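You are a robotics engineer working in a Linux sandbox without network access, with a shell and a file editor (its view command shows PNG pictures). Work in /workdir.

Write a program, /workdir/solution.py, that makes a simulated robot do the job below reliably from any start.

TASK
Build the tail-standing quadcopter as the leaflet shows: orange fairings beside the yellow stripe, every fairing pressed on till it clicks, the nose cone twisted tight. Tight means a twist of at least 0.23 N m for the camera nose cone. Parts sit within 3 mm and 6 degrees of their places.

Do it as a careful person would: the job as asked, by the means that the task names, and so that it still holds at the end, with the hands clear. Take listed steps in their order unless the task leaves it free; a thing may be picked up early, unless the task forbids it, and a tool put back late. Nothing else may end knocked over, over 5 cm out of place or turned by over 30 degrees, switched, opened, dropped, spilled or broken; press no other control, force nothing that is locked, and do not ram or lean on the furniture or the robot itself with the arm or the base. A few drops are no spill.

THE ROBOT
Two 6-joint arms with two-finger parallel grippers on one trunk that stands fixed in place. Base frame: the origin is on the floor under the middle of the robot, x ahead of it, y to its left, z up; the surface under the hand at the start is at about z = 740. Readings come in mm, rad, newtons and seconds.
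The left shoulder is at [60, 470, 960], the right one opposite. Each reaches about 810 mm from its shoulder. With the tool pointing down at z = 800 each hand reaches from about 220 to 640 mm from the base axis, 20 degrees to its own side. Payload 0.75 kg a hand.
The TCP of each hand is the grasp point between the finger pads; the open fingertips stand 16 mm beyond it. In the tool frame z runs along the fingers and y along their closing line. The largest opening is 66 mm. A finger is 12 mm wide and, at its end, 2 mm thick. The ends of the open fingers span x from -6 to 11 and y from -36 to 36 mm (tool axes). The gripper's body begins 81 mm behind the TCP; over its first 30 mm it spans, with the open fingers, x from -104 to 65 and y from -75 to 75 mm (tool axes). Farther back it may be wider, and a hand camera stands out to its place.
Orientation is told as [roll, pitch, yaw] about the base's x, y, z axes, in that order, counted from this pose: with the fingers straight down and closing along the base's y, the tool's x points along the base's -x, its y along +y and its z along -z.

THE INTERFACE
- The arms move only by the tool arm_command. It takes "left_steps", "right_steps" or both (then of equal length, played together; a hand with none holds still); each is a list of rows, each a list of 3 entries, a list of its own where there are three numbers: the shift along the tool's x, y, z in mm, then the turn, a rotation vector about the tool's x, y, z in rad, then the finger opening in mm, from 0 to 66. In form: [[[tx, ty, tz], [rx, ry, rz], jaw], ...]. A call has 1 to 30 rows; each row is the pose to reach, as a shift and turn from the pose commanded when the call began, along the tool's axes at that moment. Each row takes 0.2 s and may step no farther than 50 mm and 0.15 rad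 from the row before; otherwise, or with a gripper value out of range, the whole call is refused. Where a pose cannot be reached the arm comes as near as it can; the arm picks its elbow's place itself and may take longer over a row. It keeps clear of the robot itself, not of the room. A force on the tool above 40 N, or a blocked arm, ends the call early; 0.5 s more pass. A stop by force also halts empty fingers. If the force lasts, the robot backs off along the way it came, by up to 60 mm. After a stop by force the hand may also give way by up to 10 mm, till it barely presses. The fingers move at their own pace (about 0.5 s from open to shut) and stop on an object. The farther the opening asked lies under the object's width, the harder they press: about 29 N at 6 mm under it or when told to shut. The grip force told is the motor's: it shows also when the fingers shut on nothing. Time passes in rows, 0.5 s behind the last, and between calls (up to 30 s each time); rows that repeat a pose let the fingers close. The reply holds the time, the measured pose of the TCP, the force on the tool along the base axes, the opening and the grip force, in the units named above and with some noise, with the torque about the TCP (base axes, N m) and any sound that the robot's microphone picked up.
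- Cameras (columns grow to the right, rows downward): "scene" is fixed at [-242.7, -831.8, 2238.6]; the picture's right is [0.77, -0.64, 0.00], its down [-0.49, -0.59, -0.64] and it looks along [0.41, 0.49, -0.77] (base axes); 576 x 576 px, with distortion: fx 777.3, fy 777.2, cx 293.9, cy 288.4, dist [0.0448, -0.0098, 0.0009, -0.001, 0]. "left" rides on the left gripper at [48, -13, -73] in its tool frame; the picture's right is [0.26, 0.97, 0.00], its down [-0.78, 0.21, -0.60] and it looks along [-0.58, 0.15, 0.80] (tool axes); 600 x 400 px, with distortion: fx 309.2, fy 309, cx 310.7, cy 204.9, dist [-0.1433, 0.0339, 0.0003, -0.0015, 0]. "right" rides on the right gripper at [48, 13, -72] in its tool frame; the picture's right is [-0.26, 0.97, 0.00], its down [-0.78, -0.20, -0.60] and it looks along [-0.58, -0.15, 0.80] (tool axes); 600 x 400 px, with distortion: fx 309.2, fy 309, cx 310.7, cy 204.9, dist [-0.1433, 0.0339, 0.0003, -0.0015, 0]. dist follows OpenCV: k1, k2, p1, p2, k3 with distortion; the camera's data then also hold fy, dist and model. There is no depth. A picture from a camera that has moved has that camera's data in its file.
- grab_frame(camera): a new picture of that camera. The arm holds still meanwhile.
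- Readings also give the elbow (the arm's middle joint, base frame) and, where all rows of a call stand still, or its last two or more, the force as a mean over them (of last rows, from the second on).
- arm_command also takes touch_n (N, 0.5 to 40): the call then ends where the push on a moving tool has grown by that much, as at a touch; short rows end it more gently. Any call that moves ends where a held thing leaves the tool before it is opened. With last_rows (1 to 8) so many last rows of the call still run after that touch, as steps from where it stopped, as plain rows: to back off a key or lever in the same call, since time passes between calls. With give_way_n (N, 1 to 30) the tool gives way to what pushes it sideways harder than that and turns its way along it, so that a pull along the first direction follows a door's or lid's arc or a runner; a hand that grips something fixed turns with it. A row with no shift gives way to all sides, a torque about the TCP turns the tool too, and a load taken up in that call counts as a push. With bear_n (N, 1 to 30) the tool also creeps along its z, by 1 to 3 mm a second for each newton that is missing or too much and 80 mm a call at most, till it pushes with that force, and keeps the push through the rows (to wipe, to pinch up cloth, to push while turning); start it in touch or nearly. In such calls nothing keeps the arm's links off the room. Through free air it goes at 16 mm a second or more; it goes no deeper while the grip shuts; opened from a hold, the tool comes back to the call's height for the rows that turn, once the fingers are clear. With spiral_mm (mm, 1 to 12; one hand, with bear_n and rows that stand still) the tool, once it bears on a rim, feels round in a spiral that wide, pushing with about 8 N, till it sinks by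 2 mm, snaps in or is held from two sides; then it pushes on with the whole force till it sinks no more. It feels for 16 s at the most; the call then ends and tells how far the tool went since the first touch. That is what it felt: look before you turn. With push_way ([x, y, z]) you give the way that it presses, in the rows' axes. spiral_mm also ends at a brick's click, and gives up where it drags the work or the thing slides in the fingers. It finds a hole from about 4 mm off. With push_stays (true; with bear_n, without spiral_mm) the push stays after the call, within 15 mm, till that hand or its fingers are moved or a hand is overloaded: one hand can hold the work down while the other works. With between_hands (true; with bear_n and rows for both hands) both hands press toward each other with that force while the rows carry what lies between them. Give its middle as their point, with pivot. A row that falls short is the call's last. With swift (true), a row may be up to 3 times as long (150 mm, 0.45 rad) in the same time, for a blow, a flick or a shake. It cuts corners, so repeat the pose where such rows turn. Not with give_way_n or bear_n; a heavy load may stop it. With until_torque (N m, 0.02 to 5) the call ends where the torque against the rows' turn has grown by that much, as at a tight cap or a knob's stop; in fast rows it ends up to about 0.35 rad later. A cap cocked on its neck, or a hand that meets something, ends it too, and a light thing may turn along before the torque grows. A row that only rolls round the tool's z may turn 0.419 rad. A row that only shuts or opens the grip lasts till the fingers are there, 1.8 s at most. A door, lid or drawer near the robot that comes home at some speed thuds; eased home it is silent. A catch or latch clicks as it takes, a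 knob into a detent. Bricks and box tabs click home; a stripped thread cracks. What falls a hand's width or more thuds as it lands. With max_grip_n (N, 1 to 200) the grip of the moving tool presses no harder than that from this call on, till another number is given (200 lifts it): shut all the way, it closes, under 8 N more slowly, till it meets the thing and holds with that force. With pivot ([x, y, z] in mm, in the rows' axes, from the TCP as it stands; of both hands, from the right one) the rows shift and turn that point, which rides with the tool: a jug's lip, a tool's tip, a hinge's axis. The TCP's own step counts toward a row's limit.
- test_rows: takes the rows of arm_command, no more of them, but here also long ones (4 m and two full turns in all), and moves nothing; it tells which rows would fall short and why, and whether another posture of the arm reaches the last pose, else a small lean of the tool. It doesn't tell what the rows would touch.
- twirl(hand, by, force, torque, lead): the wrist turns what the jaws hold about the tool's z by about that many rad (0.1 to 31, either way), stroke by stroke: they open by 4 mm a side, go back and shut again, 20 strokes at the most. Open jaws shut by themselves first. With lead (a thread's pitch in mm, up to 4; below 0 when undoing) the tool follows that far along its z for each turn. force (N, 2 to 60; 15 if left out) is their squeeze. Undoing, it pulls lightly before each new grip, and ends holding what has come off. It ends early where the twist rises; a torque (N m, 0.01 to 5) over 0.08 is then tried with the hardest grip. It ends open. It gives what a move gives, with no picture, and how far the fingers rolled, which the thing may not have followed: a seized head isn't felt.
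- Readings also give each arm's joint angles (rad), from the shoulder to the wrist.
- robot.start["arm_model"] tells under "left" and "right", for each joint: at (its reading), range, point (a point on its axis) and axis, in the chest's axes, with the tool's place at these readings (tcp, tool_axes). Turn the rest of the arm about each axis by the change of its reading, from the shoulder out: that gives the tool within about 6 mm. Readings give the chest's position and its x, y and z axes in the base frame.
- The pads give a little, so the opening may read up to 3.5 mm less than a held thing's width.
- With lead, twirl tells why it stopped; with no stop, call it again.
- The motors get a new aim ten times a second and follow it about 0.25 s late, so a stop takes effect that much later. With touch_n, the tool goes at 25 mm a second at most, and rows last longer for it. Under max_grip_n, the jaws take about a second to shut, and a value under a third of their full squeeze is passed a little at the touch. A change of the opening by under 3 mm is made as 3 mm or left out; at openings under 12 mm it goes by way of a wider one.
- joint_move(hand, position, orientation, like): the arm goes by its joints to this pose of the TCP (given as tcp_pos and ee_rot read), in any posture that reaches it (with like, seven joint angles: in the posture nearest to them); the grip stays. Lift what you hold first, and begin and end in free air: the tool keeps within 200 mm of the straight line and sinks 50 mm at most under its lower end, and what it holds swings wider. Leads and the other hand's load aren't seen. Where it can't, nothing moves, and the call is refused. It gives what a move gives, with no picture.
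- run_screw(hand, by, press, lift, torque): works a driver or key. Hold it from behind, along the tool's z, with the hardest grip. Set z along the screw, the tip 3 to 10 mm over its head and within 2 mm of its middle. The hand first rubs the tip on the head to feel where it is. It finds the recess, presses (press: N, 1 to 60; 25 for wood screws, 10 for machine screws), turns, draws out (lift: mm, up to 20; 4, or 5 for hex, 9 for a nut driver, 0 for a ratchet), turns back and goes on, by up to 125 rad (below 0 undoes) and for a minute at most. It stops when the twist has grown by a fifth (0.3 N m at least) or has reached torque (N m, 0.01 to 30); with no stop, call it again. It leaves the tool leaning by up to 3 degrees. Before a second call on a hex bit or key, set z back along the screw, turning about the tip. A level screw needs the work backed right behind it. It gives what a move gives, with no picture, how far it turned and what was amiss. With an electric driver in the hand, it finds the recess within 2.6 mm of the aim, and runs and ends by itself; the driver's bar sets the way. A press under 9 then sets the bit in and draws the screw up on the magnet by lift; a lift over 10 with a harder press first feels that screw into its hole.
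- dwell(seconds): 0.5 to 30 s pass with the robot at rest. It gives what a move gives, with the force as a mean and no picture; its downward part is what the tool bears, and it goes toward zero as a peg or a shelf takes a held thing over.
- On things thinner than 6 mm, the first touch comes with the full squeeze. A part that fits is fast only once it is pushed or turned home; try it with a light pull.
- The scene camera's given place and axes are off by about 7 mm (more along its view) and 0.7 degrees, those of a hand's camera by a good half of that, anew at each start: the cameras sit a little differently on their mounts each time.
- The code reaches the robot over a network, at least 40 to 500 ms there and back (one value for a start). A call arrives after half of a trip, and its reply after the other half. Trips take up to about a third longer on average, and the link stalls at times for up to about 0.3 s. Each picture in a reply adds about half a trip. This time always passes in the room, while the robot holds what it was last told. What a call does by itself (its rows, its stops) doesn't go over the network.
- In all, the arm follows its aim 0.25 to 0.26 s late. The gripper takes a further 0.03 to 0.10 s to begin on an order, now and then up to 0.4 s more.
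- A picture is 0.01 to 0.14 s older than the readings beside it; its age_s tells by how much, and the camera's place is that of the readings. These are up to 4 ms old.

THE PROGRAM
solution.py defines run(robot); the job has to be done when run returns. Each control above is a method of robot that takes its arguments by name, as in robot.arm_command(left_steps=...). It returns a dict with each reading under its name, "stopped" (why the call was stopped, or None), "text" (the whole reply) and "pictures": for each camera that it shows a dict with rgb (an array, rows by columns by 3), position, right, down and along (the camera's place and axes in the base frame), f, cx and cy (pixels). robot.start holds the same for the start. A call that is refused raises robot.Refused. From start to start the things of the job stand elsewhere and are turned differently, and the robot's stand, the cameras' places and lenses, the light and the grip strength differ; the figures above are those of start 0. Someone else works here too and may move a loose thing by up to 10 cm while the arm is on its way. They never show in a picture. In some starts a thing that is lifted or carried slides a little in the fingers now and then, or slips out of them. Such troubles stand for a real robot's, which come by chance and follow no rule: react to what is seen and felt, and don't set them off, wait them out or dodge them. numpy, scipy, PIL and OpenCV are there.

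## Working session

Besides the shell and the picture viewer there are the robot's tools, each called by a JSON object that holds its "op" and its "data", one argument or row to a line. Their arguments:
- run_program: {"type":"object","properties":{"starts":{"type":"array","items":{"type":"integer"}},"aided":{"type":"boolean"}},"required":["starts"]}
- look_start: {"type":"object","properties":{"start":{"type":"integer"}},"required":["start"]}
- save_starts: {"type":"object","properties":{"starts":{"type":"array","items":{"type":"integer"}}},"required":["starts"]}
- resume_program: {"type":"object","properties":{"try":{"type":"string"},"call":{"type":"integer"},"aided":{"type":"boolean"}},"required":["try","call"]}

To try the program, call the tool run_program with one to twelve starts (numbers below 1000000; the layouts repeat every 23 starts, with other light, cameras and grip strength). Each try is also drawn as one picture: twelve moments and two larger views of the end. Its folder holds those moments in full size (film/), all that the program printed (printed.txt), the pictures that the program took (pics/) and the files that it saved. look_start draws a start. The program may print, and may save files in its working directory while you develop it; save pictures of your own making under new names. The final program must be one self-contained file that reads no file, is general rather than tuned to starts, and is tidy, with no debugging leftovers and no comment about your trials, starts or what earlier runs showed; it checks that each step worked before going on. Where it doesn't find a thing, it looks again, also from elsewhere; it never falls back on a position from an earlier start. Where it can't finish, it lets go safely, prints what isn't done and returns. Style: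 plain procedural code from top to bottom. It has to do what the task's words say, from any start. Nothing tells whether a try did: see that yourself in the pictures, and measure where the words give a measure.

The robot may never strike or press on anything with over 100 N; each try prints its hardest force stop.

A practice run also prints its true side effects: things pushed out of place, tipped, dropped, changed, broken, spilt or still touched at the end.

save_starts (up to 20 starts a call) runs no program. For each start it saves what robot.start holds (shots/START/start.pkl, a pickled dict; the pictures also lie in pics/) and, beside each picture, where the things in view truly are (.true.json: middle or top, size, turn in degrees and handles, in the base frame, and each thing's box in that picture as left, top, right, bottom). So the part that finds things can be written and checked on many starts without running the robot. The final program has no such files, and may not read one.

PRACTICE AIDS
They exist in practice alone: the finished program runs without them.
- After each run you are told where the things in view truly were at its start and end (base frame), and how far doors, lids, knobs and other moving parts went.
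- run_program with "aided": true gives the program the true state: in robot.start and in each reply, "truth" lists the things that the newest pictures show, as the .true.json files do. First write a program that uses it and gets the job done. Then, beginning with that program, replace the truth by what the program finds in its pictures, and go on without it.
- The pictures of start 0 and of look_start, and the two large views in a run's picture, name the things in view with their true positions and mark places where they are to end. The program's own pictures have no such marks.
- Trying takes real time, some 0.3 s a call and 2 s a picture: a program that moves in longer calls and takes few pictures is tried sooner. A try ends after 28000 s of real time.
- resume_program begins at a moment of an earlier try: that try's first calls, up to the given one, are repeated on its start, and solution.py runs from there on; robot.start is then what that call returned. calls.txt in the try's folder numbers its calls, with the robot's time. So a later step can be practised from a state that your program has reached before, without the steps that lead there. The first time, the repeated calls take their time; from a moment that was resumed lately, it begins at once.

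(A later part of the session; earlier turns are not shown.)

```bash
cd /workdir && ls -la . src runs && cat mk.sh && wc -l src/*.py
```

```text
.:
total 1040
drwxr-xr-x  9 agent agent   4096 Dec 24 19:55 .
drwxr-xr-x 22 root  root    4096 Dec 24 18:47 ..
drwxr-xr-x  2 agent agent   4096 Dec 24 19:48 __pycache__
-rw-r--r--  1 agent agent   2264 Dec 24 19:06 calib.py
-rw-r--r--  1 agent agent    522 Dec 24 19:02 crop.py
-rw-r--r--  1 agent agent   1016 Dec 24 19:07 dev.py
-rw-r--r--  1 agent agent   3600 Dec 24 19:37 dv.py
-rw-r--r--  1 agent agent   2344 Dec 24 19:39 fitdims.py
-rw-r--r--  1 agent agent    374 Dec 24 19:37 g1.py
-rw-r--r--  1 agent agent    339 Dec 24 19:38 g2.py
-rw-r--r--  1 agent agent   1918 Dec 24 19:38 g3.py
-rw-r--r--  1 agent agent   3121 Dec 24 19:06 jig.pkl
-rw-r--r--  1 agent agent    691 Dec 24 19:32 jig2.pkl
-rw-r--r--  1 agent agent 176022 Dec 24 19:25 k1.pkl
-rw-r--r--  1 agent agent   1178 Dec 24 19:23 k1.py
-rw-r--r--  1 agent agent  11330 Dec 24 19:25 k1.txt
-rw-r--r--  1 agent agent   3249 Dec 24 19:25 k2.py
-rw-r--r--  1 agent agent    963 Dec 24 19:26 k3.py
-rw-r--r--  1 agent agent    575 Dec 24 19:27 k4.py
-rw-r--r--  1 agent agent 176056 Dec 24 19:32 k5.pkl
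-rw-r--r--  1 agent agent    859 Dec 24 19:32 k5.py
-rw-r--r--  1 agent agent    442 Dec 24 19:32 k6.py
-rw-r--r--  1 agent agent    352 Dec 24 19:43 m1.py
-rw-r--r--  1 agent agent   2194 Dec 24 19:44 m2.py
-rw-r--r--  1 agent agent 480229 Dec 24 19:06 masks0.pkl
-rwxr-xr-x  1 agent agent    144 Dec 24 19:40 mk.sh
-rw-r--r--  1 agent agent   1115 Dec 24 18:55 mont.py
drwxr-xr-x  2 agent agent   4096 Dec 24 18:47 pics
drwxr-xr-x 14 agent agent   4096 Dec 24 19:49 runs
-rw-r--r--  1 agent agent    600 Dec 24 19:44 s1.py
-rw-r--r--  1 agent agent   1438 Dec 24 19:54 s2.py
-rw-r--r--  1 agent agent    465 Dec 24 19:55 s3.py
drwxr-xr-x 28 agent agent   4096 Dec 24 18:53 shots
-rw-r--r--  1 agent agent  39772 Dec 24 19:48 solution.py
drwxr-xr-x  2 agent agent   4096 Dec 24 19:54 src
drwxr-xr-x  3 agent agent   4096 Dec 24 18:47 start0
-rw-r--r--  1 agent agent   1670 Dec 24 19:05 t1.py
-rw-r--r--  1 agent agent    781 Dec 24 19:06 t2.py
-rw-r--r--  1 agent agent   1146 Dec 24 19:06 t3.py
-rw-r--r--  1 agent agent   2014 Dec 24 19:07 t4.py
-rw-r--r--  1 agent agent    508 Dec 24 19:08 t5.py
-rw-r--r--  1 agent agent   2097 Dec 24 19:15 t6.py
-rw-r--r--  1 agent agent    481 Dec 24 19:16 t7.py
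-rw-r--r--  1 agent agent    606 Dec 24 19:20 t7b.py
drwxr-xr-x  2 agent agent   4096 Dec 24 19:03 v
-rw-r--r--  1 agent agent    595 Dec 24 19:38 w1.py
-rw-r--r--  1 agent agent   1900 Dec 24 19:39 w2.py

runs:
total 56
drwxr-xr-x 14 agent agent 4096 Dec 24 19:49 .
drwxr-xr-x  9 agent agent 4096 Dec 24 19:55 ..
drwxr-xr-x  3 agent agent 4096 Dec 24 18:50 002_start1
drwxr-xr-x  4 agent agent 4096 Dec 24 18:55 004_start0
drwxr-xr-x  4 agent agent 4096 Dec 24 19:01 005_start0
drwxr-xr-x  4 agent agent 4096 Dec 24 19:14 006_start0
drwxr-xr-x  4 agent agent 4096 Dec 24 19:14 006_start10
drwxr-xr-x  4 agent agent 4096 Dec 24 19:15 006_start3
drwxr-xr-x  4 agent agent 4096 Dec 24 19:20 007_start0
drwxr-xr-x  4 agent agent 4096 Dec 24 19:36 008_start0
drwxr-xr-x  4 agent agent 4096 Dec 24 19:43 009_start0
drwxr-xr-x  3 agent agent 4096 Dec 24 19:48 010_start0
drwxr-xr-x  4 agent agent 4096 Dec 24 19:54 011_start0
drwxr-xr-x  4 agent agent 4096 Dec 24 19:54 011_start10

src:
total 108
drwxr-xr-x 2 agent agent  4096 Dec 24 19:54 .
drwxr-xr-x 9 agent agent  4096 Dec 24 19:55 ..
-rw-r--r-- 1 agent agent  8976 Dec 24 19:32 arm.py
-rw-r--r-- 1 agent agent  4211 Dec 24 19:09 arm0.py
-rw-r--r-- 1 agent agent  4252 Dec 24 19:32 calib.py
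-rw-r--r-- 1 agent agent  2469 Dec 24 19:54 dbg.py
-rw-r--r-- 1 agent agent  1068 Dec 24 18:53 e1.py
-rw-r--r-- 1 agent agent  1482 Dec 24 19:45 e10.py
-rw-r--r-- 1 agent agent  1882 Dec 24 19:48 e11.py
-rw-r--r-- 1 agent agent  2620 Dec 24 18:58 e2.py
-rw-r--r-- 1 agent agent  2384 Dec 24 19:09 e3.py
-rw-r--r-- 1 agent agent   429 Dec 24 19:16 e4.py
-rw-r--r-- 1 agent agent  3110 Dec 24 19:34 e8.py
-rw-r--r-- 1 agent agent  2980 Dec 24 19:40 e9.py
-rw-r--r-- 1 agent agent  3814 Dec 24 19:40 hand.py
-rw-r--r-- 1 agent agent   172 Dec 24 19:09 head.py
-rw-r--r-- 1 agent agent  3064 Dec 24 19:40 parts.py
-rw-r--r-- 1 agent agent 15165 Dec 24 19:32 vision.py
-rw-r--r-- 1 agent agent  1793 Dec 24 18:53 x_base.py
-rw-r--r-- 1 agent agent  3219 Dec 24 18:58 x_kin.py
#!/bin/bash
cd /workdir/src; cat head.py vision.py parts.py arm.py calib.py hand.py "$@" > ../solution.py; python3 -m py_compile ../solution.py
  200 src/arm.py
   84 src/arm0.py
   87 src/calib.py
   50 src/dbg.py
   13 src/e1.py
   21 src/e10.py
   30 src/e11.py
   40 src/e2.py
   36 src/e3.py
    9 src/e4.py
   54 src/e8.py
   52 src/e9.py
   79 src/hand.py
    8 src/head.py
   61 src/parts.py
  331 src/vision.py
   37 src/x_base.py
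   56 src/x_kin.py
 1248 total
```

```bash
cd /workdir && cat src/head.py src/vision.py
```

```text
import itertools

import cv2
import numpy as np
from scipy.optimize import least_squares
from scipy.spatial import ConvexHull
from scipy.spatial.transform import Rotation

# ---------------------------------------------------------------- poses

def turn(vector):
    return cv2.Rodrigues(np.array(vector, float))[0]


def turn_of(R):
    return Rotation.from_matrix(R).as_rotvec()


def Rx(a):
    return turn([a, 0, 0])


def Ry(a):
    return turn([0, a, 0])


def Rz(a):
    return turn([0, 0, a])


def pose(p=(0, 0, 0), R=np.eye(3)):
    T = np.eye(4)
    T[:3, :3] = R
    T[:3, 3] = p
    return T


def inv(T):
    return pose(-T[:3, :3].T @ T[:3, 3], T[:3, :3].T)


def apply(T, points):
    return np.asarray(points, float) @ T[:3, :3].T + T[:3, 3]


def nudged(T, step):
    """T shifted by step[:3] and turned about its own origin by step[3:], both in base axes."""
    return pose(T[:3, 3] + step[:3], turn(step[3:]) @ T[:3, :3])


def gap(T, start):
    """The step that nudges start into T."""
    return np.r_[T[:3, 3] - start[:3, 3], turn_of(T[:3, :3] @ start[:3, :3].T)]


def unit(v):
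    return v / np.maximum(np.linalg.norm(v, axis=-1, keepdims=True), 1e-12)


def wrap(angle, period=2 * np.pi):
    return (angle + period / 2) % period - period / 2


# ---------------------------------------------------------------- shapes

def new_shape():
    """Edge samples with their tangents, smooth outlines, and convex hulls that hide what lies behind."""
    return dict(points=np.zeros((0, 3)), tangents=np.zeros((0, 3)), lathes=[], lofts=[], hulls=[])


def add_lines(shape, corners, T=np.eye(4), closed=False, step=1.5):
    corners = apply(T, corners)
    ends = np.roll(corners, -1, 0) if closed else corners[1:]
    for a, b in zip(corners, ends):
        n = max(1, int(np.linalg.norm(b - a) / step + 0.137))
        share = (np.arange(n) + 1.0) / (n + 1)
        shape['points'] = np.vstack([shape['points'], a + share[:, None] * (b - a)])
        shape['tangents'] = np.vstack([shape['tangents'], np.tile(unit(b - a), (n, 1))])


def add_arc(shape, radius, z, T=np.eye(4), start=0.0, end=2 * np.pi, step=1.5):
    n = max(8, int(radius * (end - start) / step + 0.137))
    a = start + (np.arange(n) + 0.5) / n * (end - start)
    shape['points'] = np.vstack([shape['points'], apply(T, np.c_[radius * np.cos(a), radius * np.sin(a), z + 0 * a])])
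    shape['tangents'] = np.vstack([shape['tangents'], np.c_[-np.sin(a), np.cos(a), 0 * a] @ T[:3, :3].T])


def add_hull(shape, corners, T=np.eye(4)):
    corners = apply(T, corners)
    planes = ConvexHull(corners).equations
    planes = planes[np.unique(planes.round(3), axis=0, return_index=True)[1]]
    middle = corners.mean(0)
    shape['hulls'].append((planes, middle, np.linalg.norm(corners - middle, axis=1).max(), corners))


def add_box(shape, x, y, z, T=np.eye(4), step=1.5, foot=True):
    ring = [(x[0], y[0]), (x[1], y[0]), (x[1], y[1]), (x[0], y[1])]
    for level in z if foot else z[1:]:
        add_lines(shape, [(a, b, level) for a, b in ring], T, True, step)
    for a, b in ring:
        add_lines(shape, [(a, b, z[0]), (a, b, z[1])], T, step=step)
    add_hull(shape, [(a, b, level) for a, b in ring for level in z], T)


def add_lathe(shape, profile, T=np.eye(4), step=1.5):
    """A convex body of revolution about z; profile lists (radius, z) from the bottom up."""
    profile = np.array(profile, float)
    rows = []
    for a, b in zip(profile, profile[1:]):
        n = max(1, int(np.linalg.norm(b - a) / step + 0.137))
        normal = unit(np.array([b[1] - a[1], a[0] - b[0]]))
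        rows += [np.r_[a + (k + 0.5) / n * (b - a), normal] for k in range(n)]
    shape['lathes'].append((np.array(rows), T))
    coarse = profile[np.unique(np.linspace(0, len(profile) - 1, 6).round().astype(int))]
    a = np.arange(16) * np.pi / 8
    add_hull(shape, np.vstack([np.c_[r * np.cos(a), r * np.sin(a), z + 0 * a] for r, z in coarse]), T)


def add_loft(shape, first, second):
    """A convex body ruled between two closed curves with equally many points."""
    shape['lofts'].append((first, second))
    add_hull(shape, np.vstack([first[::4], second[::4]]))


def edges_seen_from(shape, eye):
    """All edge samples of a shape, with the outlines of its smooth parts as they appear from eye."""
    points, tangents = [shape['points']], [shape['tangents']]
    for rows, T in shape['lathes']:
        local = apply(inv(T), eye)
        r, z, nr, nz = rows.T
        cosine = (nr * r + nz * (z - local[2])) / np.maximum(nr * np.hypot(*local[:2]), 1e-9)
        for side in (-1, 1):
            a = np.arctan2(local[1], local[0]) + side * np.arccos(np.clip(cosine, -1, 1))
            P = np.c_[r * np.cos(a), r * np.sin(a), z]
            tangent = unit(np.cross(np.c_[nr * np.cos(a), nr * np.sin(a), nz], P - local))
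            points.append(apply(T, P))
            tangents.append(tangent @ T[:3, :3].T * (np.abs(cosine) < 1)[:, None])
    for first, second in shape['lofts']:
        normals = np.cross(np.roll(first, -1, 0) - first, second - first)
        front = ((first - eye) * normals).sum(1) > 0
        share = np.linspace(0.03, 0.97, 36)[:, None]
        for k in (np.argmax(front & ~np.roll(front, 1)), np.argmax(~front & np.roll(front, 1))):
            points.append(first[k] + share * (second[k] - first[k]))
            tangents.append(np.tile(unit(second[k] - first[k]), (len(share), 1)))
    return np.vstack(points), np.vstack(tangents)


def hidden(points, eye, bodies, swell=-0.25):
    """Which of the points cannot be seen from eye for the bodies, each a (shape, pose)."""
    out = np.zeros(len(points), bool)
    for shape, T in bodies:
        back = inv(T)
        start = apply(back, eye)
        rays = apply(back, points) - start
        length = np.linalg.norm(rays, axis=1)
        for planes, middle, radius, _ in shape['hulls']:
            along = np.clip(rays @ (middle - start) / length ** 2, 0, 1)
            miss = np.linalg.norm(start + along[:, None] * rays - middle, axis=1)
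            near = np.flatnonzero(~out & (miss < radius + max(swell, 0)))
            if len(near) == 0:
                continue
            slope = rays[near] @ planes[:, :3].T
            cross = (swell - planes[:, :3] @ start - planes[:, 3]) / np.where(np.abs(slope) < 1e-9, 1e-9, slope)
            enter = np.where(slope <= -1e-9, cross, 0).max(1)
            leave = np.where(slope > -1e-9, cross, 1).min(1)
            out[near[enter < np.minimum(leave, 1)]] = True
    return out


# ---------------------------------------------------------------- cameras

def project(lens, X):
    """Pixels of points given in a camera's frame."""
    z = np.maximum(X[..., 2], 1.0)
    x, y = np.clip(X[..., 0] / z, -2, 2), np.clip(X[..., 1] / z, -2, 2)
    k1, k2, p1, p2, k3 = lens['dist']
    r2 = x * x + y * y
    radial = 1 + r2 * (k1 + r2 * (k2 + r2 * k3))
    u = x * radial + 2 * p1 * x * y + p2 * (r2 + 2 * x * x)
    v = y * radial + p1 * (r2 + 2 * y * y) + 2 * p2 * x * y
    return np.stack([lens['f'] * u + lens['cx'], lens['fy'] * v + lens['cy']], -1)


def rays_of(lens, pixels):
    K = np.array([[lens['f'], 0, lens['cx']], [0, lens['fy'], lens['cy']], [0, 0, 1]])
    xy = cv2.undistortPoints(np.asarray(pixels, float).reshape(-1, 1, 2), K, np.asarray(lens['dist'], float))[:, 0]
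    return np.c_[xy, np.ones(len(xy))]


def make_view(picture):
    """A picture prepared for measuring, with the camera's pose as it is told."""
    axes = np.column_stack([picture['right'], picture['down'], picture['along']])
    told = pose(picture['position'], Rotation.from_matrix(axes).as_matrix())
    lens = dict(f=picture['f'], fy=picture.get('fy', picture['f']), cx=picture['cx'], cy=picture['cy'],
                dist=np.asarray(picture.get('dist', np.zeros(5)), float))
    rgb = np.asarray(picture['rgb']).astype(np.float32)
    return dict(rgb=rgb, tone=cv2.GaussianBlur(rgb, (0, 0), 0.6), lens=lens, told=told, T=told.copy(),
                free=np.ones(rgb.shape[:2], bool))


def pixels_of(view, points):
    return project(view['lens'], apply(inv(view['T']), points))


def in_picture(view, pixels, margin=3):
    height, width = view['free'].shape
    u, v = pixels[..., 0], pixels[..., 1]
    inside = (u > margin) & (u < width - 1 - margin) & (v > margin) & (v < height - 1 - margin)
    return inside & view['free'][np.clip(v, 0, height - 1).round().astype(int), np.clip(u, 0, width - 1).round().astype(int)]


def sample(image, pixels):
    grid = pixels.astype(np.float32)
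    return cv2.remap(image, grid[..., 0], grid[..., 1], cv2.INTER_LINEAR, borderMode=cv2.BORDER_REPLICATE)


def visible_edges(view, shape, T, bodies):
    """Edge samples of one body that this view should show: indices, points, pixels and normals in the picture."""
    eye = view['T'][:3, 3]
    points, tangents = edges_seen_from(shape, apply(inv(T), eye))
    to_camera = inv(view['T']) @ T
    X = apply(to_camera, points)
    pixels = project(view['lens'], X)
    along = project(view['lens'], X + 0.1 * tangents @ to_camera[:3, :3].T) - pixels
    speed = np.linalg.norm(along, axis=1) * np.linalg.norm(X, axis=1) / (0.1 * view['lens']['f'])
    keep = np.flatnonzero((X[:, 2] > 15) & (speed > 0.2) & in_picture(view, pixels))
    keep = keep[~hidden(apply(T, points[keep]), eye, bodies)]
    return keep, points[keep], pixels[keep], unit(along[keep, ::-1] * [1, -1])


def edge_strength(view, pixels, normals, reach):
    """Contrast across each edge sample, at half-pixel offsets along its normal."""
    offsets = np.arange(-2 * reach - 4, 2 * reach + 5) * 0.5
    line = pixels[:, None] + offsets[None, :, None] * normals[:, None]
    side = normals[:, None, ::-1] * [1, -1]
    tone = sum(sample(view['tone'], line + k * side) for k in (-1.2, 0, 1.2)) / 3
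    change = np.linalg.norm(tone[:, 3:] - tone[:, :-3], axis=2) / np.sqrt(3)
    level = (tone[:, 3:] + tone[:, :-3]).mean(2) / 2
    return (offsets[3:] + offsets[:-3]) / 2, change, level


def find_edges(view, pixels, normals, reach):
    """Offset to the likeliest edge within reach pixels of each sample, and how much to trust it."""
    offsets, change, level = edge_strength(view, pixels, normals, int(np.ceil(reach)))
    middle = change[:, 1:-1]
    clear = np.clip((middle - 1.0) / (4 + 0.06 * level[:, 1:-1]), 0, None)
    peak = (middle >= change[:, :-2]) & (middle > change[:, 2:])
    worth = peak * clear / (1 + 0.5 * clear) * np.exp(-(offsets[1:-1] / reach) ** 2)
    k = worth.argmax(1)
    n = np.arange(len(k))
    a, b, c = change[n, k], change[n, k + 1], change[n, k + 2]
    offset = offsets[k + 1] + 0.5 * np.clip(0.5 * (a - c) / np.minimum(a - 2 * b + c, -1e-6), -0.5, 0.5)
    return offset, np.minimum(clear[n, k], 1) ** 2 * (worth[n, k] > 0)


def pixel_slopes(view, points, normals):
    """How far each point moves along its normal in the picture per mm along the base axes."""
    base = pixels_of(view, points)
    return np.stack([((pixels_of(view, points + 0.01 * axis) - base) * normals).sum(1) / 0.01 for axis in np.eye(3)], 1)


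def edge_maps(view, blur):
    """Edge contrast for eight directions of the normal, saturated so that faint edges count too."""
    if blur not in view:
        tone = cv2.GaussianBlur(view['rgb'], (0, 0), 1.0)
        gx, gy = (cv2.Sobel(tone, cv2.CV_32F, *d, scale=0.125) for d in ((1, 0), (0, 1)))
        xx, xy, yy = (gx * gx).mean(2), (gx * gy).mean(2), (gy * gy).mean(2)
        size = np.sqrt(xx + yy)
        clear = np.clip((size - 0.6) / (1.5 + 0.025 * tone.mean(2)), 0, 1) * view['free']
        angle = 0.5 * np.arctan2(2 * xy, xx - yy)
        maps = [(clear * np.cos(angle - k * np.pi / 8) ** 12).astype(np.float32) for k in range(8)]
        view[blur] = np.array([cv2.GaussianBlur(m, (0, 0), blur) - cv2.GaussianBlur(m, (0, 0), 3 * blur + 3) for m in maps])
    return view[blur]


def edge_score(view, pixels, normals, blur):
    """Mean edge response for sets of samples; the last axis but one runs over the samples."""
    maps = edge_maps(view, blur)
    way = np.round(np.arctan2(normals[..., 1], normals[..., 0]) * 8 / np.pi).astype(int) % 8
    u = np.clip(pixels[..., 0] + 0.5, 0, maps.shape[2] - 1).astype(int)
    v = np.clip(pixels[..., 1] + 0.5, 0, maps.shape[1] - 1).astype(int)
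    return (maps[way, v, u] * in_picture(view, pixels, 1)).mean(-1)


def aim_camera(view, bodies, pivot, angle, shift):
    """Search for the camera's pose: turns up to angle about the pivot, shifts up to shift pixels."""
    parts = [(T,) + visible_edges(view, shape, T, bodies)[1:] for shape, T in bodies]
    points = np.vstack([apply(T, P) for T, P, _, _ in parts])
    normals = np.vstack([n for _, _, _, n in parts])
    pick = np.linspace(0, len(points) - 1, min(len(points), 300)).astype(int)
    points, normals = points[pick], normals[pick]
    steps = np.arange(-shift, shift + 1, 2.0)
    shifts = np.stack(np.meshgrid(steps, steps), -1).reshape(-1, 1, 2)
    turns = np.linspace(-angle, angle, 2 * int(angle / 0.035 + 0.5) + 1)
    trials = []
    for w in itertools.product(turns, repeat=3):
        if np.linalg.norm(w) < 1.1 * angle + 1e-6:
            T = pose(pivot) @ pose(R=turn(w)) @ pose(-pivot) @ view['T']
            score = edge_score(view, project(view['lens'], apply(inv(T), points)) + shifts, normals, 2.0)
            du, dv = shifts[score.argmax(), 0] * apply(inv(T), points)[:, 2].mean() / view['lens']['f']
            trials.append((score.max(), T @ pose((-du, -dv, 0))))
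    trials.sort(key=lambda trial: -trial[0])
    return [T for _, T in trials[:3]]


def edge_terms(view, shape, T, bodies, reach):
    """For one body in one view: offsets of the edges found, their weights, and their slopes by a nudge of the body."""
    _, points, pixels, normals = visible_edges(view, shape, T, bodies)
    if len(points) < 6:
        return np.zeros((0, 6)), np.zeros(0), np.zeros(0)
    offsets, weights = find_edges(view, pixels, normals, reach)
    points = apply(T, points)
    slopes = pixel_slopes(view, points, normals)
    return np.c_[slopes, np.cross(points - T[:3, 3], slopes)], offsets, weights


def match(views, shape, T, spread, others=(), reaches=(5, 4, 3, 2, 1.5), guess=None):
    """The pose that lays a body's edges on those of the pictures, what they tell of it, and the share that fits.

    spread is the covariance of the nudge that may lead from the guess to the true pose."""
    guess = T if guess is None else guess
    belief = np.linalg.inv(spread)
    for reach in reaches:
        terms = [edge_terms(view, shape, T, [(shape, T)] + list(others), reach) for view in views]
        J, offsets, weights = (np.concatenate(part) for part in zip(*terms))
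        step, misfit, known = np.zeros(6), offsets, np.zeros((6, 6))
        for k in range(5):
            width = max(0.6, reach / (1 + 0.7 * k))
            trust = weights / (1 + (misfit / width) ** 2) ** 2 / width ** 2
            known = J.T @ (J * trust[:, None])
            step = np.linalg.solve(known + belief, J.T @ (trust * offsets) - belief @ gap(T, guess))
            misfit = offsets - J @ step
        T = nudged(T, step)
    good = (weights * (np.abs(misfit) < 0.7)).sum()
    return dict(T=T, known=known, share=good / max(len(weights), 1), count=good)


def spread_of(shift, angle):
    return np.diag(np.r_[np.ones(3) * shift, np.ones(3) * angle] ** 2)
```

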